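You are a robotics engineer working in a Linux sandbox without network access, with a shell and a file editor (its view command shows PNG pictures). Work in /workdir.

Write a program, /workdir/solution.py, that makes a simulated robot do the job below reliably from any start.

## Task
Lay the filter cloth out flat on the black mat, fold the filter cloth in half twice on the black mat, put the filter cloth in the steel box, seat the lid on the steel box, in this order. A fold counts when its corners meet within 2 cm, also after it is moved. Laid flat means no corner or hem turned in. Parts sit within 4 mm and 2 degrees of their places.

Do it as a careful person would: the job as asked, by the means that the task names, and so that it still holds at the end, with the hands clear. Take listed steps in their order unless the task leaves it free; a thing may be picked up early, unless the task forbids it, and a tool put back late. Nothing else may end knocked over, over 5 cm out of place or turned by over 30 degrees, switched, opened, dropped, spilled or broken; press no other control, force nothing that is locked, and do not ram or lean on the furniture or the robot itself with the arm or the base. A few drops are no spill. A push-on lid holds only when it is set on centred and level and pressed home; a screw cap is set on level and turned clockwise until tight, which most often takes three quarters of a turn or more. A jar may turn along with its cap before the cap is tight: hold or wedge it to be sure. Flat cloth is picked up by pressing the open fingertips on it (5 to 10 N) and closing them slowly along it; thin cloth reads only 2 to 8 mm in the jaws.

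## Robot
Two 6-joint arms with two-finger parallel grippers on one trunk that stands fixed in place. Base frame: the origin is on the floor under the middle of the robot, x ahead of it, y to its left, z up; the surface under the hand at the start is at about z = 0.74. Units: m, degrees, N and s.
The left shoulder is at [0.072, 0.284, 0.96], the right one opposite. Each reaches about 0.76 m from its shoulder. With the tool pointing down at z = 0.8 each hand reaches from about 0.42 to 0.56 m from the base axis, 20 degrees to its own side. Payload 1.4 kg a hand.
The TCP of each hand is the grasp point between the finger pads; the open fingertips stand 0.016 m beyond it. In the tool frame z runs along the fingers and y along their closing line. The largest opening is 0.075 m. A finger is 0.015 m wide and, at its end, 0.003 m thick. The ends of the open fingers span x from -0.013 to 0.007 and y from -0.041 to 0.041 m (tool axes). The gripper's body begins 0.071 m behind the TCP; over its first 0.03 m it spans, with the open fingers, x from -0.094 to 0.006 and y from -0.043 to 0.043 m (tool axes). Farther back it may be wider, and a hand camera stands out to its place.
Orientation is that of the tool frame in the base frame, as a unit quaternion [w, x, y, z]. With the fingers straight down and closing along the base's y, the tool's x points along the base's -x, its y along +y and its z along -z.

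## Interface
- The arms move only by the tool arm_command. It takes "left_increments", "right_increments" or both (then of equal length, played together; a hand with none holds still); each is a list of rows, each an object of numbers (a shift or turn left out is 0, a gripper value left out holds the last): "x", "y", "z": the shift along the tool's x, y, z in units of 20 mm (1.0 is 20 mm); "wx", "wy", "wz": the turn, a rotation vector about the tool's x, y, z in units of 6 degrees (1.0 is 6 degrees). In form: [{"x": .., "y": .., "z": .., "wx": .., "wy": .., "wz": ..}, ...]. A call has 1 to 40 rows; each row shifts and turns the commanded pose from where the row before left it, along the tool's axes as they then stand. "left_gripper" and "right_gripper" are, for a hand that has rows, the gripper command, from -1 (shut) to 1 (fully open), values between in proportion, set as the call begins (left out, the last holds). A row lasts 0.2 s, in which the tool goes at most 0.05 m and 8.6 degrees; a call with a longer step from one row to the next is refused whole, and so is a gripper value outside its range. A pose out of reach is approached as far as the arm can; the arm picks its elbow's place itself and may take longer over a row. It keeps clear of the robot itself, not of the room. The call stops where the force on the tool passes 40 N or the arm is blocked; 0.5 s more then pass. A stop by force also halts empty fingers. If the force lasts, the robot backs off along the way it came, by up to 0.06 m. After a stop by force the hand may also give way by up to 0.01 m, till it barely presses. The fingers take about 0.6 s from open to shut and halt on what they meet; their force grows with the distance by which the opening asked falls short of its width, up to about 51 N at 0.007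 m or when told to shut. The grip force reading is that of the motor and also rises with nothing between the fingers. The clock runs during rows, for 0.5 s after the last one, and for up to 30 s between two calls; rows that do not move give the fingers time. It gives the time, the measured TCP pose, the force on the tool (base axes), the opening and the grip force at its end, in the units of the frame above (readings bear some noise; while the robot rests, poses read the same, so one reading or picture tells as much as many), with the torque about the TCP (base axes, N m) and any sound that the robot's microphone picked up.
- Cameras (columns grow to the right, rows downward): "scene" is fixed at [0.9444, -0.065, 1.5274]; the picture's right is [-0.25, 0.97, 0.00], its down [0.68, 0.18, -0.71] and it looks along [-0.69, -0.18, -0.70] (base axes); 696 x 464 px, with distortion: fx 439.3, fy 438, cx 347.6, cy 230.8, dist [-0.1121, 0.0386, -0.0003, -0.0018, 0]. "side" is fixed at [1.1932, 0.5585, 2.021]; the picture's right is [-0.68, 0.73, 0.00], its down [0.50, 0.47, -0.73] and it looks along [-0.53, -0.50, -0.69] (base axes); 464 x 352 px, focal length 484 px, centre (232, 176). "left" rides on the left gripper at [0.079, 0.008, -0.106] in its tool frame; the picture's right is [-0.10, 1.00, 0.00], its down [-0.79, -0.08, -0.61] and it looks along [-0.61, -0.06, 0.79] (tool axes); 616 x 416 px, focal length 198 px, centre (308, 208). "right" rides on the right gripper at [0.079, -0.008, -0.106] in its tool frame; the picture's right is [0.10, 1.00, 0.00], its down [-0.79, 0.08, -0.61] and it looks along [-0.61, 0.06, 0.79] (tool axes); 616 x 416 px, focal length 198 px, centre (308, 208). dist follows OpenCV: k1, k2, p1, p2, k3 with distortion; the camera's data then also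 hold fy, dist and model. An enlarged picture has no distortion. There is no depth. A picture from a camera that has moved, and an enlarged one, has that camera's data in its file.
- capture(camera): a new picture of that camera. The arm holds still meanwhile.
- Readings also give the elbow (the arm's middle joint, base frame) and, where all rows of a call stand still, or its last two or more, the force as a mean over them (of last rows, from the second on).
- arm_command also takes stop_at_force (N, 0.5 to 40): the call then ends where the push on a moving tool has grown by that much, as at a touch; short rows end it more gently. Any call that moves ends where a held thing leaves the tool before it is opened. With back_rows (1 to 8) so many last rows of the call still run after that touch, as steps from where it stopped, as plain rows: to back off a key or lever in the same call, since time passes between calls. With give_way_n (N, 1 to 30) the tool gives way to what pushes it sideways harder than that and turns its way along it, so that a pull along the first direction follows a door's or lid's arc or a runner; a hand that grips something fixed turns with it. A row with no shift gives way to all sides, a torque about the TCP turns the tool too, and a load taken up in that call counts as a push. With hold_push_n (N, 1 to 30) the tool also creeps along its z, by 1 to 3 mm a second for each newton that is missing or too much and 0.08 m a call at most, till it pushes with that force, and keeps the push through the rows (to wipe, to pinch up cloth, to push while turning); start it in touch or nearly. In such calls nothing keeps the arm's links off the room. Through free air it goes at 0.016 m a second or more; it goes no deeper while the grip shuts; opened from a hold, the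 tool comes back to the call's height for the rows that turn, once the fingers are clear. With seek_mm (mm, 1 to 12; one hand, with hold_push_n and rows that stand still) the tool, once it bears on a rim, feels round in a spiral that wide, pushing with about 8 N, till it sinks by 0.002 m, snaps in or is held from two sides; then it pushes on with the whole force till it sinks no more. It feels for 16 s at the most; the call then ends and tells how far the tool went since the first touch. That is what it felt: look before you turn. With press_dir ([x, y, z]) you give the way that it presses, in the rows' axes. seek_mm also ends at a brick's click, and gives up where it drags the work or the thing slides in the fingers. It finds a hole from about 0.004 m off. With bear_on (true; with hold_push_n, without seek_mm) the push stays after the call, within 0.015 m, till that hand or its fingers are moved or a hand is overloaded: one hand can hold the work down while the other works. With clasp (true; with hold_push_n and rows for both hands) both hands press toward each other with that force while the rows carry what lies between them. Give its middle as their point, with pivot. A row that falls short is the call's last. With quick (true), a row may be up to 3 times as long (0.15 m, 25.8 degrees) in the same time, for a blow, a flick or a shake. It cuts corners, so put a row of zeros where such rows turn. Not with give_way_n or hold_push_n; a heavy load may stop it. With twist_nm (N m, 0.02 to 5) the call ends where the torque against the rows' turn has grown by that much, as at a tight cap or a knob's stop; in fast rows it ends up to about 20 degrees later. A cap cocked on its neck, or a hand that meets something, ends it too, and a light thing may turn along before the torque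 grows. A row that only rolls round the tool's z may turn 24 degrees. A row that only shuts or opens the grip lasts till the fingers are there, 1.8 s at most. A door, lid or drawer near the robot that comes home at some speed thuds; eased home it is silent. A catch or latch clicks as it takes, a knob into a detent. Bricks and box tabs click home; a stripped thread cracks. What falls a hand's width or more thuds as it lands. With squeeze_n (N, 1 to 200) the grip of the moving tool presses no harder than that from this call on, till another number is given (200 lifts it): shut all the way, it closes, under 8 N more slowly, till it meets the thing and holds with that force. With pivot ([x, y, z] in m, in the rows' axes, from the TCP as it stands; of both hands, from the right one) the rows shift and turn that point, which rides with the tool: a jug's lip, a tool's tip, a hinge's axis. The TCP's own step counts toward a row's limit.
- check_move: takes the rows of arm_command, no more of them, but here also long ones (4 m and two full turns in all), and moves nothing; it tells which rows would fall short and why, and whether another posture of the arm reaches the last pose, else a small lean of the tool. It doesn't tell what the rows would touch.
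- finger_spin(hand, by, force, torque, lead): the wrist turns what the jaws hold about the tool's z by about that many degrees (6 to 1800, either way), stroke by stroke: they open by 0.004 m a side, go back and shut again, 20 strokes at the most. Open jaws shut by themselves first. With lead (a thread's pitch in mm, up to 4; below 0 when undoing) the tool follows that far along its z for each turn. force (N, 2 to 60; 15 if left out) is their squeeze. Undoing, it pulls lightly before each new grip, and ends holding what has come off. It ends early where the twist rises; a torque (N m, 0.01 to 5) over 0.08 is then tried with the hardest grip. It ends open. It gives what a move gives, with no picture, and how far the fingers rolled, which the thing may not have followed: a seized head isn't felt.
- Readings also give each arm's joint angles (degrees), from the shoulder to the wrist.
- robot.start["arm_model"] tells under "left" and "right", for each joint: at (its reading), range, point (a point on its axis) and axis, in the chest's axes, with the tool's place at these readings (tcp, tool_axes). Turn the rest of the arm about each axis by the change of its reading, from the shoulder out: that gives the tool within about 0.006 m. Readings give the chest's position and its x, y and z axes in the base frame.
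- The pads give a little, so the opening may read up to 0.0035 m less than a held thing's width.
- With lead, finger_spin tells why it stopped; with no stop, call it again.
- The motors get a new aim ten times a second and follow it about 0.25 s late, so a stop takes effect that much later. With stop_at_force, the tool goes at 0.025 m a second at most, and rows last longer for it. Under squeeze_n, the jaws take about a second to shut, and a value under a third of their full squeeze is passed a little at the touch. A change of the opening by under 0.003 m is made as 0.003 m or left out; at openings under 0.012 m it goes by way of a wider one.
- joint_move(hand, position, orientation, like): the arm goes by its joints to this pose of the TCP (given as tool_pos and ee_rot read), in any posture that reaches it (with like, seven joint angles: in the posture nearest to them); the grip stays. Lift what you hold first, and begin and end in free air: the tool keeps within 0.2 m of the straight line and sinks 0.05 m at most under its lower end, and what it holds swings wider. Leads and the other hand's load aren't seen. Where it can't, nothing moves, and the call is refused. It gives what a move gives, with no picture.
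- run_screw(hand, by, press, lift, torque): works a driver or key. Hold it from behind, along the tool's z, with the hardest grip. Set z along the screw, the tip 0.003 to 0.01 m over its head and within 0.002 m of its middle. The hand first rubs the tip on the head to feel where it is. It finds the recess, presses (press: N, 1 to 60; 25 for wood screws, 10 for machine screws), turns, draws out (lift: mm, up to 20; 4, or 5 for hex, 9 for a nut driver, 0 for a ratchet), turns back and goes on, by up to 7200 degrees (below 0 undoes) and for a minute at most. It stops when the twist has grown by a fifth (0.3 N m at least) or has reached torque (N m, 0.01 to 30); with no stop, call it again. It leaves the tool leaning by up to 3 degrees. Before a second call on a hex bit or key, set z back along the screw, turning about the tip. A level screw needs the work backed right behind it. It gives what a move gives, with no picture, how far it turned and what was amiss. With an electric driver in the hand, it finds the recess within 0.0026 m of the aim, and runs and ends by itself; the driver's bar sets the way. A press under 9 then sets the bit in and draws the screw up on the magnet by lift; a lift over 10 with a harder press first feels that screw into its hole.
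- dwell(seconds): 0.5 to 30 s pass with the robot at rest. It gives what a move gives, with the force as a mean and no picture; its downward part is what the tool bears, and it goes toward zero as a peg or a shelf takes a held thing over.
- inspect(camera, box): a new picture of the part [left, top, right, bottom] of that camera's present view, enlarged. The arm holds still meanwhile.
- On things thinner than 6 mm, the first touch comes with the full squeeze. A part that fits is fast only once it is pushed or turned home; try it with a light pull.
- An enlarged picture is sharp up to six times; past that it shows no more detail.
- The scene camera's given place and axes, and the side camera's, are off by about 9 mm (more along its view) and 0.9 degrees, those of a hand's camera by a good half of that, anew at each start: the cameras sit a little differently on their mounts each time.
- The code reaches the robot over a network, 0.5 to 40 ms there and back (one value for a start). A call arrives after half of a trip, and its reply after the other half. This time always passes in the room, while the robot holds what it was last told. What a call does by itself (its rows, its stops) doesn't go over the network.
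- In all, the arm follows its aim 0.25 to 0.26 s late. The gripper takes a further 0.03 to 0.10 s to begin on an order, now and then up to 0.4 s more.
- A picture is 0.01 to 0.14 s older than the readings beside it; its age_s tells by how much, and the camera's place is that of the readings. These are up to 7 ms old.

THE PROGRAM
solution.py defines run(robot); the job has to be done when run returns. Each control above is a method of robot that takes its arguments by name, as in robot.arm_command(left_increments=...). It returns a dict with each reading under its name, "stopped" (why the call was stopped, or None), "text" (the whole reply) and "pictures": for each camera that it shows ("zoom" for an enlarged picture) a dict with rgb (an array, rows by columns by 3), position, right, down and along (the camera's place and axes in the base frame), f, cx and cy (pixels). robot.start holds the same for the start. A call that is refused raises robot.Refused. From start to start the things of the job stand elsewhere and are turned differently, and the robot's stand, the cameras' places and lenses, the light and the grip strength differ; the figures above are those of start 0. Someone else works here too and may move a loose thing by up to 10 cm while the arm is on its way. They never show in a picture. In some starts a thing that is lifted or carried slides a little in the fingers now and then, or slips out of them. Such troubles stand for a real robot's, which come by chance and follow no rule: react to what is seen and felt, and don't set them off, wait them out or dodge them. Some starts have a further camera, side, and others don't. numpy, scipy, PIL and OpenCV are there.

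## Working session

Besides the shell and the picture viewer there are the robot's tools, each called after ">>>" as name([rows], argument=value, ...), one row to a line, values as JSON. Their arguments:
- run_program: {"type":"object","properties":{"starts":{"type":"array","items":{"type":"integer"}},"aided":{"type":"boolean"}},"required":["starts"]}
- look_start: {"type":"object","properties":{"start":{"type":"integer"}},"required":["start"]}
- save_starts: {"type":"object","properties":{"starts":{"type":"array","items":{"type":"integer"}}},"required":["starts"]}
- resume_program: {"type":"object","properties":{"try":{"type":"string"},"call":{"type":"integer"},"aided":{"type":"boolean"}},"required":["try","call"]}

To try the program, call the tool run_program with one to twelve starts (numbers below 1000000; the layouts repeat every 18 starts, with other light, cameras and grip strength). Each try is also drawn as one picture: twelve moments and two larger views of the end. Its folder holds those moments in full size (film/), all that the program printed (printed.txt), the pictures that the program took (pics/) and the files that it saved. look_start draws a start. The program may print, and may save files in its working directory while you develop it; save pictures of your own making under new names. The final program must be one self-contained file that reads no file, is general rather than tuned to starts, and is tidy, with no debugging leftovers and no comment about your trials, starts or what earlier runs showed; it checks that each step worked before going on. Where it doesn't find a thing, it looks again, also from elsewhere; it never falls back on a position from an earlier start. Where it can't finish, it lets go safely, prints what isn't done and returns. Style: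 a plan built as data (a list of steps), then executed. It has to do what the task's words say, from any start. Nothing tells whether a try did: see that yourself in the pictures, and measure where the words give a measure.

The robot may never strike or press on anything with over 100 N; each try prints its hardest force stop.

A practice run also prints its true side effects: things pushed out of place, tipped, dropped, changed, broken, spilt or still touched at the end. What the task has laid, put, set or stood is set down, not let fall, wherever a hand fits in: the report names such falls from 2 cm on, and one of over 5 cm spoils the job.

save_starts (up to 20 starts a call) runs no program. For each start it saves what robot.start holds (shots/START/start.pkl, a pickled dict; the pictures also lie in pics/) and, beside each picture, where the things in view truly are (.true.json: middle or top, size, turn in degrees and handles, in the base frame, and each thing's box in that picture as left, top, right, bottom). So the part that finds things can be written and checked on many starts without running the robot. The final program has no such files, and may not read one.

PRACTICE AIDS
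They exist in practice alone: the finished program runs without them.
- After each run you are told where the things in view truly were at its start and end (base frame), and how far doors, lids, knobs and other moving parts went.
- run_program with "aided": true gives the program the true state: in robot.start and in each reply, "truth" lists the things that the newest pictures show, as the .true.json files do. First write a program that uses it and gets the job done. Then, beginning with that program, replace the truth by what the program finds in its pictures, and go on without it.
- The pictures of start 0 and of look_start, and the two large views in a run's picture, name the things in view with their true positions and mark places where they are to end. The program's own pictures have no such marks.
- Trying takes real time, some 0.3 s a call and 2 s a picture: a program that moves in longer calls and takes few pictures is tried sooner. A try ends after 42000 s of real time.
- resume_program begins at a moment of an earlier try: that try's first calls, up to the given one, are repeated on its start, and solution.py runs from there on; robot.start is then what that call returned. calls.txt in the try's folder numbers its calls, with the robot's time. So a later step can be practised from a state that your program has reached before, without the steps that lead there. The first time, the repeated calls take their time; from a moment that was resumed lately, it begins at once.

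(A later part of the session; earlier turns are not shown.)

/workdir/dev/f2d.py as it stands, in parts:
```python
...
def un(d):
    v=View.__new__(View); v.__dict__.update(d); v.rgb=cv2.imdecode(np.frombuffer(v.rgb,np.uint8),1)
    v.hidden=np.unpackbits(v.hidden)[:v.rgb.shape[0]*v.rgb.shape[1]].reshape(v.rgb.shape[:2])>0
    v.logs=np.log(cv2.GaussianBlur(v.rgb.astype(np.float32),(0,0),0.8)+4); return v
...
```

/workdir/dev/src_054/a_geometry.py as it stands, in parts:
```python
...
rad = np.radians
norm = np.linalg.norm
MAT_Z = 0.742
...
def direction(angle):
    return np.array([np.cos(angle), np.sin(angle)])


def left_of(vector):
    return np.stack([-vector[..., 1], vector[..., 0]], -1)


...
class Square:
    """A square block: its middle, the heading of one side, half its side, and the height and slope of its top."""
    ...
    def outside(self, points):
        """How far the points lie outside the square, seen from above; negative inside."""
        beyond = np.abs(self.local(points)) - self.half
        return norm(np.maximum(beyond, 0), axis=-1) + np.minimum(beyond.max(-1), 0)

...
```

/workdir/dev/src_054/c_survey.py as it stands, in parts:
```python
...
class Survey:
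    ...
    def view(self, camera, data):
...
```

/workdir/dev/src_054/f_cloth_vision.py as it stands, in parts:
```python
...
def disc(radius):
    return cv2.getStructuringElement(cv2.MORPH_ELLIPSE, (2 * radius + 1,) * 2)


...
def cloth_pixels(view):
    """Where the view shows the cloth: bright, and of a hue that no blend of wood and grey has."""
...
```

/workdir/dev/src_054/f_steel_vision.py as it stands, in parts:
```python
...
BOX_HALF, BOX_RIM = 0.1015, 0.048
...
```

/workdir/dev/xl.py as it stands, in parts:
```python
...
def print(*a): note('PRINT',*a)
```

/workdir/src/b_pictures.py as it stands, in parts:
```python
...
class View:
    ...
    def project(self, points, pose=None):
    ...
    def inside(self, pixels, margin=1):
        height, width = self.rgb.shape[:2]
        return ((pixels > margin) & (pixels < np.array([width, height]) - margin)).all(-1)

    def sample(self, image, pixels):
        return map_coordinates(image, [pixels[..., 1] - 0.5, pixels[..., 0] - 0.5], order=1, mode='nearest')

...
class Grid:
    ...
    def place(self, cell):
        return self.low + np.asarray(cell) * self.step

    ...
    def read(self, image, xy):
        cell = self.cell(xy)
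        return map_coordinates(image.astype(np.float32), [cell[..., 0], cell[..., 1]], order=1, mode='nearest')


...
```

View /workdir/dev/t.png

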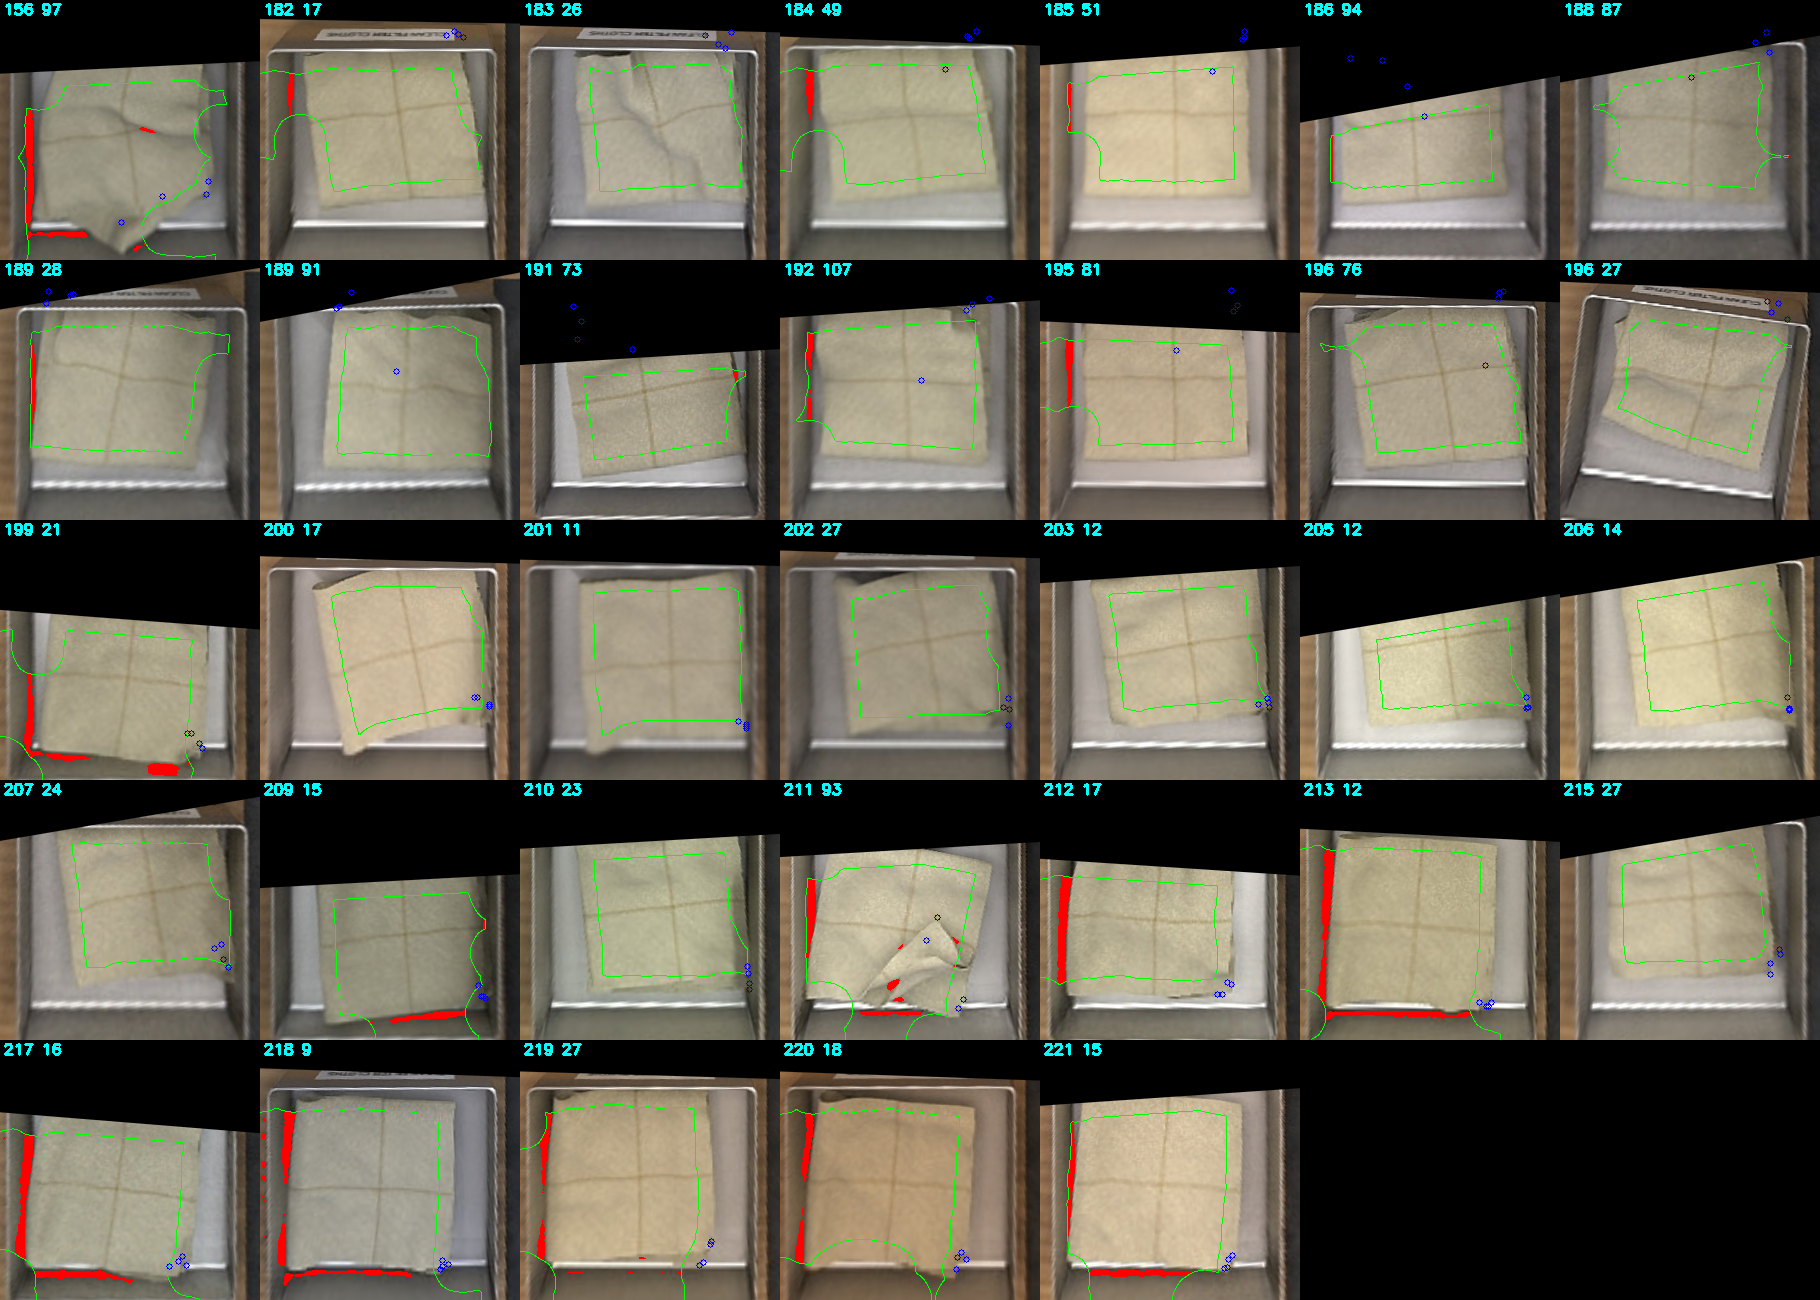

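```bash
cd /workdir; cat > dev/an161.py <<'EOF'
exec(open('/workdir/dev/an160.py').read().split("def creases")[0])
def rough(view,box):
    steps=np.arange(-.055,.055,.001); spots=box.middle+steps[:,None,None]*direction(box.yaw)+steps[:,None]*left_of(direction(box.yaw))
    px=view.project(np.dstack([spots,np.full(spots.shape[:2],MAT_Z+.01)]))
    rim=view.place+(np.dstack([spots,np.full(spots.shape[:2],MAT_Z)])-view.place)*(view.place[2]-MAT_Z-BOX_RIM)/(view.place[2]-MAT_Z)
    ok=view.inside(px)&~(view.sample(np.uint8(view.hidden),px)>0)&(box.outside(rim)<-.008)&(view.sample(np.uint8(cloth_pixels(view)),px)>0)
    ok=cv2.erode(cv2.morphologyEx(np.uint8(ok),cv2.MORPH_CLOSE,disc(5)),disc(6))>0
    light=cv2.GaussianBlur(view.sample(view.logs[...,0],px).astype(np.float32),(0,0),1)
    g=cv2.morphologyEx(light,cv2.MORPH_GRADIENT,disc(3))
    return int(ok.sum()/100),[int((ok&(g>t)).sum()) for t in(.12,.18)]
for r in R:
    if r['run']<'053': continue
    vs=[un(d) for d in r['views']]; box=Square(*r['box'],BOX_HALF,BOX_RIM); C=r['C']; xy=max(norm((a-b)[:2]) for a in C for b in C)
    w=direction(rad(-135)+box.yaw); t=C[:,:2].mean(0)-box.middle
    hem=[int(m[1]) for m in(re.search(r' limp .* hem (-?1)',x) for x in open(f"/workdir/runs/{r['run']}/notes.txt")) if m][-1]
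    print(r['run'],f"{hem:+d} xy {xy*1e3:.0f} tail along {t@w*1e3:.0f} across {t@left_of(w)*1e3:.0f} z {C[:,2].mean()*1e3:.0f}",[(v.camera,rough(v,box)) for v in vs if v.camera!='left'])
EOF
python3 dev/an161.py; grep -n "def inside" -A5 src/b_pictures.py;  grep -n "def sample" -A5 src/b_pictures.py; grep -n "class Grid" -A28 src/*.py
```

```text
053_start199 +1 xy 21 tail along -110 across 18 z 26 [('right', (86, [0, 0])), ('scene', (121, [43, 0])), ('side', (0, [0, 0]))]
053_start200 +1 xy 17 tail along -101 across -29 z 31 [('right', (121, [0, 0])), ('scene', (121, [299, 222])), ('side', (60, [0, 0]))]
053_start201 +1 xy 11 tail along -119 across -14 z 10 [('right', (121, [0, 0])), ('scene', (74, [0, 0])), ('side', (93, [4, 0]))]
053_start202 -1 xy 27 tail along -111 across -26 z 14 [('right', (121, [0, 0])), ('scene', (121, [95, 0])), ('side', (78, [0, 0]))]
053_start203 -1 xy 12 tail along -105 across -30 z 16 [('right', (121, [22, 0])), ('scene', (121, [32, 0])), ('side', (77, [0, 0]))]
053_start205 -1 xy 12 tail along -108 across -30 z 17 [('right', (91, [58, 0])), ('scene', (103, [0, 0])), ('side', (121, [23, 0]))]
053_start206 -1 xy 14 tail along -111 across -29 z 25 [('right', (121, [0, 0])), ('scene', (96, [24, 0])), ('side', (121, [18, 0]))]
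053_start207 -1 xy 24 tail along -97 across -34 z 27 [('right', (121, [0, 0])), ('scene', (103, [130, 38])), ('side', (121, [72, 0]))]
053_start209 +1 xy 15 tail along -125 across -5 z 11 [('right', (85, [1, 0])), ('scene', (121, [22, 0])), ('side', (121, [0, 0]))]
053_start210 -1 xy 23 tail along -118 across -21 z 10 [('right', (121, [20, 0])), ('scene', (121, [16, 0])), ('side', (121, [46, 0]))]
054_start211 -1 xy 93 tail along -66 across 15 z 16 [('right', (121, [972, 453])), ('scene', (121, [1206, 426]))]
054_start212 +1 xy 17 tail along -95 across 18 z 10 [('right', (100, [24, 0])), ('scene', (121, [0, 0])), ('side', (81, [0, 0]))]
054_start213 +1 xy 12 tail along -107 across 28 z 6 [('right', (121, [0, 0])), ('scene', (121, [82, 47]))]
054_start215 -1 xy 27 tail along -97 across -25 z 4 [('right', (121, [0, 0])), ('scene', (121, [62, 0]))]
054_start217 +1 xy 16 tail along -100 across 31 z 21 [('right', (106, [1, 0])), ('scene', (121, [25, 0])), ('side', (84, [0, 0]))]
054_start218 +1 xy 9 tail along -104 across 30 z 12 [('right', (121, [0, 0])), ('scene', (72, [1, 0])), ('side', (121, [44, 0]))]
054_start219 +1 xy 27 tail along -98 across 19 z 10 [('right', (121, [0, 0])), ('scene', (85, [15, 0])), ('side', (121, [19, 0]))]
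054_start220 +1 xy 18 tail along -98 across 28 z 16 [('right', (121, [0, 0])), ('scene', (121, [39, 0])), ('side', (107, [0, 0]))]
054_start221 +1 xy 15 tail along -107 across 25 z 12 [('right', (121, [0, 0])), ('scene', (121, [10, 0])), ('side', (96, [0, 0]))]
51:    def inside(self, pixels, margin=1):
52-        height, width = self.rgb.shape[:2]
53-        return ((pixels > margin) & (pixels < np.array([width, height]) - margin)).all(-1)
54-
55-    def sample(self, image, pixels):
56-        return map_coordinates(image, [pixels[..., 1] - 0.5, pixels[..., 0] - 0.5], order=1, mode='nearest')
55:    def sample(self, image, pixels):
56-        return map_coordinates(image, [pixels[..., 1] - 0.5, pixels[..., 0] - 0.5], order=1, mode='nearest')
57-
58-    def tint(self):
59-        """Log colour ratios red/green and green/blue, free of the camera's colour cast."""
60-        return self.logs[..., :2] - self.logs[..., 1:] - self.white.astype(np.float32)
src/b_pictures.py:77:class Grid:
src/b_pictures.py-78-    """A raster on a level plane; rows run along x and columns along y."""
src/b_pictures.py-79-
src/b_pictures.py-80-    def __init__(self, low, high, step):
src/b_pictures.py-81-        self.low, self.step = np.array(low, float), step
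src/b_pictures.py-82-        self.xy = np.stack(np.meshgrid(*[np.arange(a, b, step) for a, b in zip(low, high)], indexing='ij'), -1)
src/b_pictures.py-83-
src/b_pictures.py-84-    def cell(self, xy):
src/b_pictures.py-85-        return (np.asarray(xy)[..., :2] - self.low) / self.step
src/b_pictures.py-86-
src/b_pictures.py-87-    def place(self, cell):
src/b_pictures.py-88-        return self.low + np.asarray(cell) * self.step
src/b_pictures.py-89-
src/b_pictures.py-90-    def draw(self, view, image, z=MAT_Z, outside=0.0):
src/b_pictures.py-91-        """The image as it would look from straight above, were all of it at height z."""
src/b_pictures.py-92-        points = np.concatenate([self.xy, np.full_like(self.xy[..., :1], z)], -1)
src/b_pictures.py-93-        pixels = (view.project(points) - 0.5).astype(np.float32)
src/b_pictures.py-94-        return cv2.remap(image.astype(np.float32), pixels[..., 0], pixels[..., 1], cv2.INTER_LINEAR,
src/b_pictures.py-95-                         borderValue=(outside,) * 3)
src/b_pictures.py-96-
src/b_pictures.py-97-    def read(self, image, xy):
src/b_pictures.py-98-        cell = self.cell(xy)
src/b_pictures.py-99-        return map_coordinates(image.astype(np.float32), [cell[..., 0], cell[..., 1]], order=1, mode='nearest')
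src/b_pictures.py-100-
src/b_pictures.py-101-
src/b_pictures.py-102-def match_mat(view, grid):
src/b_pictures.py-103-    """How well the view shows a dark mat on a wooden table at best, with the mat's middle and turn for that."""
src/b_pictures.py-104-    wood = view.wood()
src/b_pictures.py-105-    dark = view.grey() & (view.logs[..., 1] < np.median(view.logs[..., 1][wood]) - 0.4)
```

```bash
cd /workdir && wc -l src/* && cat src/a_geometry* src/b_pictures* src/d_motion*
```

```text
   150 src/a_geometry.py
   181 src/b_pictures.py
   167 src/c_survey.py
   379 src/d_motion.py
    53 src/e_setup.py
   188 src/f_cloth_vision.py
   173 src/f_steel_vision.py
   346 src/g_cloth_hands.py
   461 src/h_cloth_steps.py
    52 src/i_box.py
   228 src/j_lid.py
   104 src/y_job.py
    11 src/z_run.py
  2493 total
"""Spread a filter cloth on the mat, fold it twice, box it and seat the lid.

Lengths are in metres and angles in radians. Places are held in the mat frame:
the origin is on the floor under the mat's middle, x points to the wall, y to the left.
"""
import re
from collections import Counter, namedtuple
from contextlib import suppress
from functools import cached_property
from itertools import permutations

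import cv2
import numpy as np
from scipy.interpolate import interp1d
from scipy.ndimage import gaussian_filter1d, map_coordinates, minimum_filter1d
from scipy.optimize import least_squares
from scipy.spatial.transform import Rotation

rad = np.radians
norm = np.linalg.norm

MAT_Z = 0.742
MAT_HALF = np.array([0.215, 0.200])
TABLE_SIDES = np.array([0.364, 0.455, 0.245, 0.465])
SIDE_NORMALS = np.array([[1., 0, 0], [0, 1, 0], [-1, 0, 0], [0, -1, 0]])
UP = np.array([0., 0, 1])


class Failed(Exception):
    """A step cannot be finished."""


class Spoilt(Failed):
    """A step has failed in a way that leaves the folds in doubt."""


# ---------------------------------------------------------------- geometry

def turn(vector):
    return cv2.Rodrigues(np.asarray(vector, float))[0]


def turn_vector(matrix):
    return Rotation.from_matrix(matrix).as_rotvec()


def about_z(angle):
    return turn([0, 0, angle])


def unit(vector):
    vector = np.asarray(vector, float)
    return vector / np.maximum(norm(vector, axis=-1, keepdims=True), 1e-12)


def heading(vector):
    return np.arctan2(vector[1], vector[0])


def direction(angle):
    return np.array([np.cos(angle), np.sin(angle)])


def left_of(vector):
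    return np.stack([-vector[..., 1], vector[..., 0]], -1)


def wrap(angle, period=2 * np.pi):
    return (angle + period / 2) % period - period / 2


def at(xy, height=0.0):
    """The point at this height over the mat's surface."""
    return np.array([xy[0], xy[1], MAT_Z + height])


class Square:
    """A square block: its middle, the heading of one side, half its side, and the height and slope of its top."""

    def __init__(self, middle, yaw, half, height=0.0, slope=(0.0, 0.0)):
        self.middle, self.yaw, self.half, self.height = np.array(middle[:2]), wrap(yaw, np.pi / 2), half, height
        self.slope = np.array(slope)

    def top(self, xy):
        """The points of its top's plane over these places."""
        return np.concatenate([xy, MAT_Z + self.height + (xy - self.middle) @ self.slope[:, None]], -1)

    def local(self, points):
        return (np.asarray(points)[..., :2] - self.middle) @ about_z(self.yaw)[:2, :2]

    def corners(self):
        return self.middle + self.half * np.array([[1, 1], [-1, 1], [-1, -1], [1, -1]]) @ about_z(-self.yaw)[:2, :2]

    def outside(self, points):
        """How far the points lie outside the square, seen from above; negative inside."""
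        beyond = np.abs(self.local(points)) - self.half
        return norm(np.maximum(beyond, 0), axis=-1) + np.minimum(beyond.max(-1), 0)

    def gaps(self, balls):
        """How far each ball (x, y, z, radius) is from the walls."""
        return np.hypot(self.outside(balls), np.maximum(balls[:, 2] - MAT_Z - self.height, 0)) - balls[:, 3]


# ---------------------------------------------------------------- arm kinematics

SHOULDER_OFFSET, UPPER_ARM, FOREARM, FOREARM_BEND, WRIST_LINK = 0.02, 0.264, 0.25224, rad(13.76), 0.074
WRIST_TO_TCP = np.array([0.044, 0, 0.1663])
TCP_TO_TIP = np.array([-0.001, 0, 0.0185])
FINGERS_DOWN = np.diag([-1., 1, -1])
JOINT_LOW = rad([-140, -80, 26, -84, -80, -113])
JOINT_HIGH = rad([140, 112, 168, 84, 80, 113])


def chain(q):
    """Elbow, wrist pitch joint, wrist centre, TCP and tool axes, from the arm's foot."""
    swing = about_z(q[0])
    elbow = np.array([SHOULDER_OFFSET + UPPER_ARM * np.sin(q[1]), 0, UPPER_ARM * np.cos(q[1])])
    slope = q[1] + q[2] - FOREARM_BEND
    joint = elbow + FOREARM * np.array([np.sin(slope), 0, np.cos(slope)])
    pitch = swing @ turn([0, q[1] + q[2] + q[3] - np.pi, 0])
    axes = pitch @ turn([q[4], 0, 0]) @ about_z(q[5]) @ FINGERS_DOWN
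    wrist = swing @ joint - WRIST_LINK * pitch[:, 2]
    return swing @ elbow, swing @ joint, wrist, wrist + axes @ WRIST_TO_TCP, axes


def solve_chain(tcp, axes):
    """Joint angles for a TCP pose; the elbow angle goes negative where it is too far."""
    wrist = tcp - axes @ WRIST_TO_TCP
    swing = heading(wrist)
    local = about_z(-swing) @ axes @ FINGERS_DOWN
    pitch = np.arctan2(local[0, 2], local[2, 2])
    side = -np.arcsin(np.clip(local[1, 2], -1, 1))
    roll = np.arctan2(local[1, 0], local[1, 1])
    out = np.hypot(*wrist[:2]) + WRIST_LINK * np.sin(pitch) - SHOULDER_OFFSET
    high = wrist[2] + WRIST_LINK * np.cos(pitch)
    cosine = (out ** 2 + high ** 2 - UPPER_ARM ** 2 - FOREARM ** 2) / (2 * UPPER_ARM * FOREARM)
    bend = np.arccos(np.clip(cosine, -1, 1))
    lift = np.arctan2(out, high) - np.arctan2(FOREARM * np.sin(bend), UPPER_ARM + FOREARM * np.cos(bend))
    elbow = bend + FOREARM_BEND - max(cosine - 1, 0)
    return np.array([swing, lift, elbow, pitch + np.pi - lift - elbow, side, roll])


def stiction(q):
    """How far each joint trails its aim; the shoulder's friction grows with its load."""
    return rad([0.44, max(0.85 + 0.9 * np.sin(q[1]), 0.6), 1.1, 1.25, 1.05, 0.95])


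def joint_room(q):
    """The smallest distance of any joint from the end of its working range."""
    return min((q - JOINT_LOW).min(), (JOINT_HIGH - q).min())


# ---------------------------------------------------------------- pictures

WOOD_TINT = np.array([0.225, 0.33])
CLOTH_TINT = np.array([0.06, 0.18])
GRIPPER_TINT = np.array([0.035, 0.035])
GRIPPER_OUTLINE = np.array([[-0.36, -0.22], [-0.86, 0.40], [-0.62, 0.85], [-0.45, 1.1], [0.45, 1.1],
                            [0.62, 0.85], [0.86, 0.40], [0.36, -0.22]])


class View:
    """One picture with its lens and its camera's pose in the mat frame."""

    def __init__(self, camera, data):
        self.camera, self.rgb = camera, data['rgb']
        self.focal = np.array([data['f'], data.get('fy', data['f'])])
        self.centre = np.array([data['cx'], data['cy']])
        self.lens = np.array(data.get('dist', np.zeros(5)), float)
        self.read_place = np.array(data['position'], float)
        self.read_axes = Rotation.from_matrix(np.column_stack([data['right'], data['down'], data['along']])).as_matrix()
        self.place, self.axes = self.read_place, self.read_axes
        self.white = np.zeros(2)
        self.q, self.hidden = None, np.zeros(self.rgb.shape[:2], bool)
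        self.logs = np.log(cv2.GaussianBlur(self.rgb.astype(np.float32), (0, 0), 0.8) + 4)

    def project(self, points, pose=None):
        place, axes = pose or (self.place, self.axes)
        local = (np.asarray(points, float) - place) @ axes
        flat = local[..., :2] / np.maximum(local[..., 2:], 1e-3)
        if self.lens.any():
            k1, k2, p1, p2, k3 = self.lens
            x, y = flat[..., 0], flat[..., 1]
            r2 = np.minimum(x * x + y * y, 2.0)
            gain = 1 + k1 * r2 + k2 * r2 ** 2 + k3 * r2 ** 3
            flat = np.stack([x * gain + 2 * p1 * x * y + p2 * (r2 + 2 * x * x),
                             y * gain + p1 * (r2 + 2 * y * y) + 2 * p2 * x * y], -1)
        return flat * self.focal + self.centre

    def rays(self, pixels):
        pixels = np.asarray(pixels, float)
        flat = (pixels - self.centre) / self.focal
        if self.lens.any():
            flat = cv2.undistortPoints(flat.reshape(-1, 1, 2), np.eye(3), self.lens).reshape(flat.shape)
        return unit(np.concatenate([flat, np.ones_like(flat[..., :1])], -1) @ self.axes.T)

    def on_plane(self, pixels, z=MAT_Z):
        rays = self.rays(pixels)
        return self.place + rays * (z - self.place[2]) / np.minimum(rays[..., 2:], -1e-3)

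    def inside(self, pixels, margin=1):
        height, width = self.rgb.shape[:2]
        return ((pixels > margin) & (pixels < np.array([width, height]) - margin)).all(-1)

    def sample(self, image, pixels):
        return map_coordinates(image, [pixels[..., 1] - 0.5, pixels[..., 0] - 0.5], order=1, mode='nearest')

    def tint(self):
        """Log colour ratios red/green and green/blue, free of the camera's colour cast."""
        return self.logs[..., :2] - self.logs[..., 1:] - self.white.astype(np.float32)

    def wood(self):
        tint = self.tint()
        return (tint[..., 0] > 0.145) & (tint[..., 1] > 0.22) & (tint[..., 0] < 0.36) & (tint[..., 1] < 0.5)

    def grey(self):
        return (np.abs(self.tint() - 0.015) < 0.085).all(-1)

    def clear_of_gripper(self):
        """False where a hand camera may see its own gripper."""
        mask = np.ones(self.rgb.shape[:2], np.uint8)
        if self.q is not None:
            cv2.fillPoly(mask, [np.int32(GRIPPER_OUTLINE * self.focal + self.centre)], 0)
        return mask > 0


class Grid:
    """A raster on a level plane; rows run along x and columns along y."""

    def __init__(self, low, high, step):
        self.low, self.step = np.array(low, float), step
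        self.xy = np.stack(np.meshgrid(*[np.arange(a, b, step) for a, b in zip(low, high)], indexing='ij'), -1)

    def cell(self, xy):
        return (np.asarray(xy)[..., :2] - self.low) / self.step

    def place(self, cell):
        return self.low + np.asarray(cell) * self.step

    def draw(self, view, image, z=MAT_Z, outside=0.0):
        """The image as it would look from straight above, were all of it at height z."""
        points = np.concatenate([self.xy, np.full_like(self.xy[..., :1], z)], -1)
        pixels = (view.project(points) - 0.5).astype(np.float32)
        return cv2.remap(image.astype(np.float32), pixels[..., 0], pixels[..., 1], cv2.INTER_LINEAR,
                         borderValue=(outside,) * 3)

    def read(self, image, xy):
        cell = self.cell(xy)
        return map_coordinates(image.astype(np.float32), [cell[..., 0], cell[..., 1]], order=1, mode='nearest')


def match_mat(view, grid):
    """How well the view shows a dark mat on a wooden table at best, with the mat's middle and turn for that."""
    wood = view.wood()
    dark = view.grey() & (view.logs[..., 1] < np.median(view.logs[..., 1][wood]) - 0.4)
    wood, dark = grid.draw(view, wood), grid.draw(view, dark)
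    best = (-np.inf,)
    for angle in rad(np.arange(-80, 81, 2.5)):
        xy = Grid((-0.62, -0.62), (0.625, 0.625), 0.01).xy @ about_z(angle)[:2, :2]
        beyond = (xy @ SIDE_NORMALS[:, :2].T - TABLE_SIDES).max(-1)
        mat = (np.abs(xy) < MAT_HALF).all(-1)
        wood_shape = ((beyond < 0) & ~mat) * 1.0 - 2.0 * mat - 1.0 * ((beyond > 0.02) & (beyond < 0.08))
        score = (cv2.matchTemplate(wood, np.float32(wood_shape), cv2.TM_CCORR)
                 + cv2.matchTemplate(dark, np.float32(mat), cv2.TM_CCORR))
        cell = np.unravel_index(score.argmax(), score.shape)
        if score[cell] > best[0]:
            best = (score[cell], grid.place(np.array(cell) + 62), angle)
    return best


def find_mat(view):
    """The mat's middle and turn in the base frame; the camera's colour cast is set by the tint that proves to be wood."""
    grid = Grid((-0.5, -1.2), (1.4, 1.0), 0.01)
    tints = grid.draw(view, view.tint(), outside=-9)[45:135, 50:180].reshape(-1, 2)
    counts, a, b = np.histogram2d(*tints.T, bins=30, range=[[0.05, 0.45], [0.15, 0.55]])
    counts = cv2.GaussianBlur(counts, (0, 0), 1)
    peaks = np.argwhere((counts == cv2.dilate(counts, np.ones((5, 5)))) & (counts > 5))
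    for i, j in sorted(peaks, key=lambda peak: -counts[tuple(peak)]):
        view.white = np.array([a[i:i + 2].mean(), b[j:j + 2].mean()]) - WOOD_TINT
        score, *mat = match_mat(view, grid)
        if score > 2000:
            return mat
    return None


def measure_white(view):
    """Set the view's colour cast from what it shows of the mat and the table; False if too little."""
    xy = Grid((-0.24, -0.45), (0.35, 0.45), 0.01).xy.reshape(-1, 2)
    pixels = view.project(np.c_[xy, np.full(len(xy), MAT_Z)])
    seen = view.inside(pixels)
    xy, (columns, rows) = xy[seen], pixels[seen].astype(int).T
    tint, clear = view.tint()[rows, columns], view.clear_of_gripper()[rows, columns]
    on_mat = (np.abs(xy) < MAT_HALF - 0.02).all(1) & view.grey()[rows, columns] & clear
    on_wood = (np.abs(xy) > MAT_HALF + 0.02).any(1) & view.wood()[rows, columns]
    casts = np.vstack([tint[on_mat], tint[on_wood] - WOOD_TINT])
    if len(casts) < 150:
        return False
    view.white = view.white + np.median(casts, 0)
    return True


def find_sides(view, reach, table):
    """Points on the sides of the mat (0-3) and the table (4-7), each with its pixel and normal."""
    redness = np.exp(view.logs[..., 0] - view.white[0]) - np.exp(view.logs[..., 2] + view.white[1])
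    wood, grey = view.wood().astype(np.float32), view.grey().astype(np.float32)
    clear = view.clear_of_gripper().astype(np.float32)
    steps = np.arange(-reach - 4, reach + 4.1, 0.5)
    found = []
    for side in range(8):
        sides, z = (np.tile(MAT_HALF, 2), MAT_Z) if side < 4 else (table, MAT_Z - 0.002)
        outward, along = SIDE_NORMALS[side % 4], SIDE_NORMALS[(side + 1) % 4]
        if side >= 4 and view.place @ outward > sides[side % 4] - 0.01:
            continue
        spots = np.linspace(0.015 - sides[(side + 3) % 4], sides[(side + 1) % 4] - 0.015, 32)
        points = outward * sides[side % 4] + spots[:, None] * along + z * UP
        pixels = view.project(points)
        normals = left_of(unit(view.project(points + 1e-3 * along) - pixels))
        to_wood = view.project(points + 1e-3 * outward * (1 if side < 4 else -1)) - pixels
        normals *= np.sign((to_wood * normals).sum(1))[:, None]
        lines = pixels[:, None] + steps[:, None] * normals[:, None]
        value, is_wood, is_grey, usable = (view.sample(image, lines) for image in (redness, wood, grey, clear))
        usable = usable * view.inside(lines)
        fit = is_wood[:, 14:] * is_grey[:, :-14] * usable[:, 14:] * usable[:, :-14]
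        rise = (value[:, 8:-6] - value[:, 6:-8]) * (fit > 0.7) / (1 + (steps[7:-7] / reach) ** 2)
        for i in np.flatnonzero((rise.max(1) > 2) & ((points - view.place) @ view.axes[:, 2] > 0.05)):
            k = rise[i].argmax() + 7
            ramp = value[i, k - 5:k + 6]
            if ramp[-1] - ramp[0] > 15:
                offset = steps[k - 5] + 0.5 * (((ramp[-1] - ramp) / (ramp[-1] - ramp[0])).sum() - 0.5)
                found.append(np.r_[side, points[i], pixels[i] + offset * normals[i], normals[i]])
    return np.array(found).reshape(-1, 8)


# ---------------------------------------------------------------- motion

JOINT_SIGNS = {'left': np.array([-1, 1, 1, 1, 1, 1]), 'right': np.array([1, 1, 1, 1, -1, -1])}
< truncated lines 352-464 >
...entres @ lean.T, np.r_[np.full(14, 0.042), GRIPPER_BALLS[:, 3]]]

    def fingers(self, q, opening):
        """Balls that cover the fingers at this opening."""
        tip, axes = self.pose(q)
        return np.array([np.r_[tip + axes @ [x, side * (opening / 2 + y), z], radius] for side in (1, -1)
                         for x, y, z, radius in ((0, 0, -0.006, 0.008), (-0.004, 0.002, -0.024, 0.012),
                                                 (-0.01, 0.004, -0.045, 0.018))])

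    def bearing(self, force, q=None):
        """The joint offsets with which the fingertips exert this force."""
        return tip_jacobian(self.q if q is None else q).T @ (self.survey.stand()[1].T @ force) / JOINT_STIFFNESS

    def aims_along(self, path, load):
        """Joint aims that make the sticking joints follow the path, bear the hand's burden and end with this load."""
        usual = stiction(self.q)
        lead = np.clip(self.aim - self.q - self.load - self.support, -1.8 * usual, 1.8 * usual)
        ways = first_ways = np.sign(lead)
        surplus = np.maximum(np.abs(lead) - usual, -rad(0.15)) * (np.abs(lead) > 0.6 * usual) * (not self.load.any())
        driven, last, aims = np.zeros(6, bool), self.q, []
        for k, q in enumerate(path):
            moves, presses = np.abs(q - last) > rad(0.1), np.abs(load) > 0.5 * usual
            ways = np.where(presses, np.sign(load), np.where(moves, np.sign(q - last), ways))
            driven, last = driven | moves | presses, np.where(moves, q, last)
            kept = (ways == first_ways) * (np.abs(q - self.q) < rad(15)) * ~presses
            lead = lead + driven * np.clip(ways * (stiction(q) + kept * surplus) - lead, -rad(1.6), rad(1.6))
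            share = min((k + 1) / max(len(path) - 1, 1), 1)
            self.support = self.bearing(self.burden * UP, q) if self.burden else np.zeros(6)
            aims.append(q + lead + self.support + self.load + share * (load - self.load))
        return aims


def row_between(before, after):
    """The row that leads from one set of joint angles to another."""
    (tcp, axes), (next_tcp, next_axes) = chain(before)[3:], chain(after)[3:]
    numbers = np.r_[axes.T @ (next_tcp - tcp) / 0.02, turn_vector(axes.T @ next_axes) / rad(6)]
    return dict(zip(('x', 'y', 'z', 'wx', 'wy', 'wz'), numbers.tolist()))


def row_length(before, after):
    """That row's share of the longest step allowed."""
    numbers = list(row_between(before, after).values())
    return max(norm(numbers[:3]) * 0.02 / 0.049, norm(numbers[3:]) * 6 / 8.4)


def short_steps(before, after):
    """The way between two sets of joint angles for each hand, cut into steps that a row can make."""
    parts = int(np.ceil(max(row_length(a, b) for a, b in zip(before, after))))
    if parts <= 1:
        return [after]
    stops = np.linspace(before, after, parts + 1)
    return [step for a, b in zip(stops, stops[1:]) for step in short_steps(a, b)]


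def paced(path):
    """The path (steps by hands by joints), slowed where it is fast and eased in and out."""
    lengths = np.array([max(max(row_length(a, b) for a, b in zip(before, after)), np.abs(after - before).max() / rad(13))
                        for before, after in zip(path, path[1:])])
    gone = np.cumsum(lengths) - lengths / 2
    allowed = np.minimum(np.sqrt(0.04 + np.minimum(0.5 * gone, 0.22 * (lengths.sum() - gone))), 0.86)
    times = np.r_[0, np.cumsum(np.maximum(lengths / allowed, 1))]
    return interp1d(times, path, axis=0)(np.linspace(0, times[-1], int(np.ceil(times[-1] - 0.01)) + 1))


class Rig:
    """Both arms and all cameras."""

    def __init__(self, robot, survey):
        self.robot, self.survey, self.obstacles, self.time = robot, survey, {}, 0.0
        self.left, self.right = self.hands = [Hand(name, survey, robot.start, self.obstacles) for name in HANDS]

    def other(self, hand):
        return self.right if hand is self.left else self.left

    def hidden(self, view):
        """Where the robot may stand between the camera and the table."""
        mask = np.uint8(~view.clear_of_gripper())
        shift, swing = self.survey.stand()
        plate = np.array([[x, y, z] for x in np.linspace(*PLATE[:, 0], 3) for y in np.linspace(*PLATE[:, 1], 9)
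                          for z in PLATE[:, 2]]) @ swing.T + shift
        plate = plate[(plate - view.place) @ view.axes[:, 2] > 0.05]
        if len(plate):
            cv2.fillConvexPoly(mask, cv2.convexHull(np.int32(view.project(plate))), 1)
        for hand in self.hands:
            for ball in hand.balls()[:0 if hand.name == view.camera else None]:
                depth = (ball[:3] - view.place) @ view.axes[:, 2]
                if depth > 0.1:
                    radius = (ball[3] + 0.022) * view.focal[0] * norm(ball[:3] - view.place) / depth ** 2
                    cv2.circle(mask, tuple(int(n) for n in view.project(ball[:3])), int(radius), 1, -1)
        return mask > 0

    def read(self, reply):
        for hand in self.hands:
            hand.read(reply)
        self.time = reply['time_s']
        return reply

    def anchor(self, hand):
        """Make the pose where the hand is its commanded pose, which is unknown after a row fell short."""
        q = hand.q.copy()
        tcp, axes = chain(q)[3:]
        angles = np.degrees(q * JOINT_SIGNS[hand.name]) + [0, 0, 0, 0, 90, 0]
        with suppress(self.robot.Refused):
            self.read(self.robot.joint_move(hand=hand.name, position=(self.survey.foot[hand.name] + tcp).tolist(),
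                                            orientation=np.roll(Rotation.from_matrix(axes).as_quat(), 1).tolist(),
                                            like=np.insert(angles, 2, 0).tolist()))
            hand.aim, hand.astray = q, False
        note('anchor', hand.name, not hand.astray)

    def command(self, steps, **arguments):
        """One call that leads the hands' aims through these steps; its reply, and the number of rows that ran."""
        for hand, aims in steps.items():
            arguments[hand.name + '_increments'] = [row_between(a, b) for a, b in zip([hand.aim] + aims, aims)]
        reply = self.read(self.robot.arm_command(**arguments))
        short = dict(re.findall(r'(\w+) hand out of reach.*?row (\d+)', reply['text'])) if len(steps) == 2 else {}
        count = min([len(aims)] + [int(row) for row in short.values()])
        for hand, aims in steps.items():
            hand.aim, hand.astray = aims[count - 1], hand.astray or hand.name in short
            if reply['stopped']:
                hand.aim, hand.goal, hand.astray = hand.q.copy(), hand.q.copy(), False
                hand.load, hand.support = np.zeros(6), np.zeros(6)
            adrift = hand.opening > 0 and np.abs(hand.aim - hand.q - hand.load).max() > rad(4)
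            if (hand.astray or adrift) and hand.tip[2] > MAT_Z + 0.025:
                self.anchor(hand)
        return reply, count

    def set_jaws(self, openings):
        for hand, opening in openings.items():
            hand.opening = opening
        return {hand.name + '_gripper': float(2 * opening / OPEN - 1) for hand, opening in openings.items()}

    def play(self, paths, openings=None, loads=None, **options):
        """Run joint paths of equal length; False if the robot stopped short of their end."""
        hands, aims = list(paths), []
        path = paced(np.stack([[hand.q] + list(paths[hand]) for hand in hands], 1))
        for k, hand in enumerate(hands):
            load = (loads or {}).get(hand, np.zeros(6))
            aims.append(hand.aims_along(list(path[1:, k]) + [path[-1, k]], load))
            hand.goal, hand.load = path[-1, k], load
        steps = [np.array([hand.aim for hand in hands])]
        for step in np.stack(aims, 1):
            steps += short_steps(steps[-1], step)
        steps, jaws, setbacks = steps[1:], self.set_jaws(openings or {}), 0
        while steps:
            chunk = (short_steps(np.array([hand.aim for hand in hands]), steps[0]) + steps[1:])
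            reply, count = self.command({hand: [step[k] for step in chunk[:40]] for k, hand in enumerate(hands)},
                                        **jaws, **options)
            setbacks += count < len(chunk[:40])
            stuck_at_rest = re.search(rf'row {count} .*blocked;', reply['stopped'] or '')
            if reply['stopped'] and not stuck_at_rest or 'meet the other arm' in reply['text'] or setbacks > 3:
                return False
            steps, jaws = chunk[count:], {}
        return True

    def skirt(self, before, after, depth=3):
        """The step from one set of joint angles to the next, with more stops where it would cut close by something."""
        middle = {hand: (before[hand] + q) / 2 for hand, q in after.items()}
        cutting = [hand for hand, q in middle.items() if hand.crowding(q).max() > 0.007]
        if not cutting or not depth:
            return [after]
        for hand in cutting:
            place = (hand.pose(before[hand])[0] + hand.pose(after[hand])[0]) / 2
            middle[hand] = hand.reach(place, hand.pose(middle[hand])[1], middle[hand])
        if any(hand.crowding(middle[hand]).max() > 0.007 for hand in cutting):
            return [after]
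        return self.skirt(before, middle, depth - 1) + self.skirt(middle, after, depth - 1)

    def trace(self, routes, speed, rows=1, arcs=False):
        """Joint paths that lead the fingertips in step through lists of joint angles, straight or round the shoulder."""
        steps = [{hand: hand.q for hand in routes}]
        stops = {hand: [(hand.pose(q)[0], q) for q in [hand.q] + route] for hand, route in routes.items()}
        for k in range(len(next(iter(routes.values())))):
            legs = {hand: stop[k] + stop[k + 1] for hand, stop in stops.items()}
            count = max(max(norm(end - tip) / (speed * ROW_TIME), np.abs(end_q - q).max() / rad(12))
                        for tip, q, end, end_q in legs.values())
            for share in np.linspace(0, 1, max(int(np.ceil(count)), rows) + 1)[1:]:
                step = {}
                for hand, (tip, q, end, end_q) in legs.items():
                    place = tip + share * (end - tip)
                    if arcs:
                        radii = norm(np.array([tip, end])[:, :2] - hand.foot[:2], axis=1)
                        place[:2] = hand.foot[:2] + np.interp(share, [0, 1], radii) * direction(hand.outward(place))
                    step[hand] = hand.shifted(q + share * (end_q - q), place)
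                    if share < 1 and hand.crowding(step[hand]).max() > 0.003:
                        step[hand] = hand.reach(place, hand.pose(step[hand])[1], step[hand])
                steps += self.skirt(steps[-1], step)
        return {hand: [step[hand] for step in steps[1:]] for hand in routes}

    def line(self, routes, speed=0.2, rows=1, **extras):
        return self.play(self.trace(routes, speed, rows), **extras)

    def swing(self, goals, **extras):
        """Go to these joint angles by the shortest way."""
        count = int(max(np.abs(q - hand.q).max() / rad(12) for hand, q in goals.items())) + 2
        return self.play({hand: np.linspace(hand.q, q, count)[1:] for hand, q in goals.items()}, **extras)

    def travel(self, goals, **extras):
        """Go through free air to these joint angles, one hand waiting for the other where they would meet."""
        paths = self.trace({hand: [q] for hand, q in goals.items()}, 0.25, arcs=True)
        count = len(next(iter(paths.values())))
        balls = [[hand.balls(q) for q in [hand.q] + paths.get(hand, [hand.q] * count)] for hand in self.hands]

        def steps(wait):
            return np.clip(np.arange(count + abs(wait) + 1)[:, None] - np.maximum([wait, -wait], 0), 0, count)

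        def gap(wait):
            return min(gap_between(balls[0][i], balls[1][j]) for i, j in steps(wait))

        wait = max((0, -count // 2, count // 2, -count, count), key=lambda wait: min(gap(wait), ARM_GAP))
        went = self.play({hand: [([hand.q] + paths[hand])[k] for k in ks[1:]]
                          for hand, ks in zip(self.hands, steps(wait).T) if hand in goals}, **extras)
        return went or all(norm(hand.tip - hand.pose(q)[0]) < 0.035 for hand, q in goals.items())

    def settle(self, hands, within=0.003, tries=2):
        """Nudge the joints until the fingertips rest where they were last sent."""
        for _ in range(tries):
            astray = [hand for hand in hands if norm(hand.tip - hand.pose(hand.goal)[0]) > within]
            if astray:
                self.play({hand: [hand.goal] for hand in astray})

    def grip(self, openings, rows=2, **options):
        """Set the fingers' openings while the arms keep their aim."""
        self.command({hand: [hand.aim] * rows for hand in openings}, **self.set_jaws(openings), **options)

    def rest(self, seconds):
        self.read(self.robot.dwell(seconds=seconds))

    def look(self, camera):
        """A new picture; that of a hand camera is fitted to the mat."""
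        for pause in (0, 1.0):
            if pause:
                self.rest(pause)
            view = self.survey.view(camera, self.robot.capture(camera=camera)['pictures'][camera])
            view.registered = camera not in HANDS or self.survey.register(view)
            if view.registered:
                break
        view.hidden = self.hidden(view)
        return view

    def glance(self, hand):
        """A new picture of a hand's camera, placed by the arm's readings alone."""
        return self.survey.view(hand.name, self.robot.capture(camera=hand.name)['pictures'][hand.name])

    def zoom(self, view, points, margin=0.0):
        """An enlarged picture, from where the view was taken, of the part round these points."""
        spots = np.array([point + margin * np.array([x, y, 0]) for point in points for x in (-1, 1) for y in (-1, 1)])
        pixels, size = view.project(spots), np.array(view.rgb.shape[1::-1])
        span = size * np.clip((np.ptp(pixels, axis=0) / size).max(), 1 / 6, 1)
        corner = np.clip((pixels.min(0) + pixels.max(0) - span) / 2, 0, size - span)
        box = [int(n) for n in np.r_[corner, corner + span]]
        close = self.survey.view(view.camera, self.robot.inspect(camera=view.camera, box=box)['pictures']['zoom'])
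        close.place, close.axes = view.place, view.axes
        close.hidden = self.hidden(close)
        return close

    def fixed_views(self, points, margin=0.0):
        """Enlarged pictures of these points from the cameras that stand in the room."""
        return [self.zoom(self.survey.view(*start), points, margin) for start in self.survey.fixed.items()]

    def close_views(self, hands, points, margin):
        """Enlarged pictures of these points from the cameras in the room and those of these hands."""
        return self.fixed_views(points, margin) + [self.zoom(self.look(hand.name), points, margin) for hand in hands]
```

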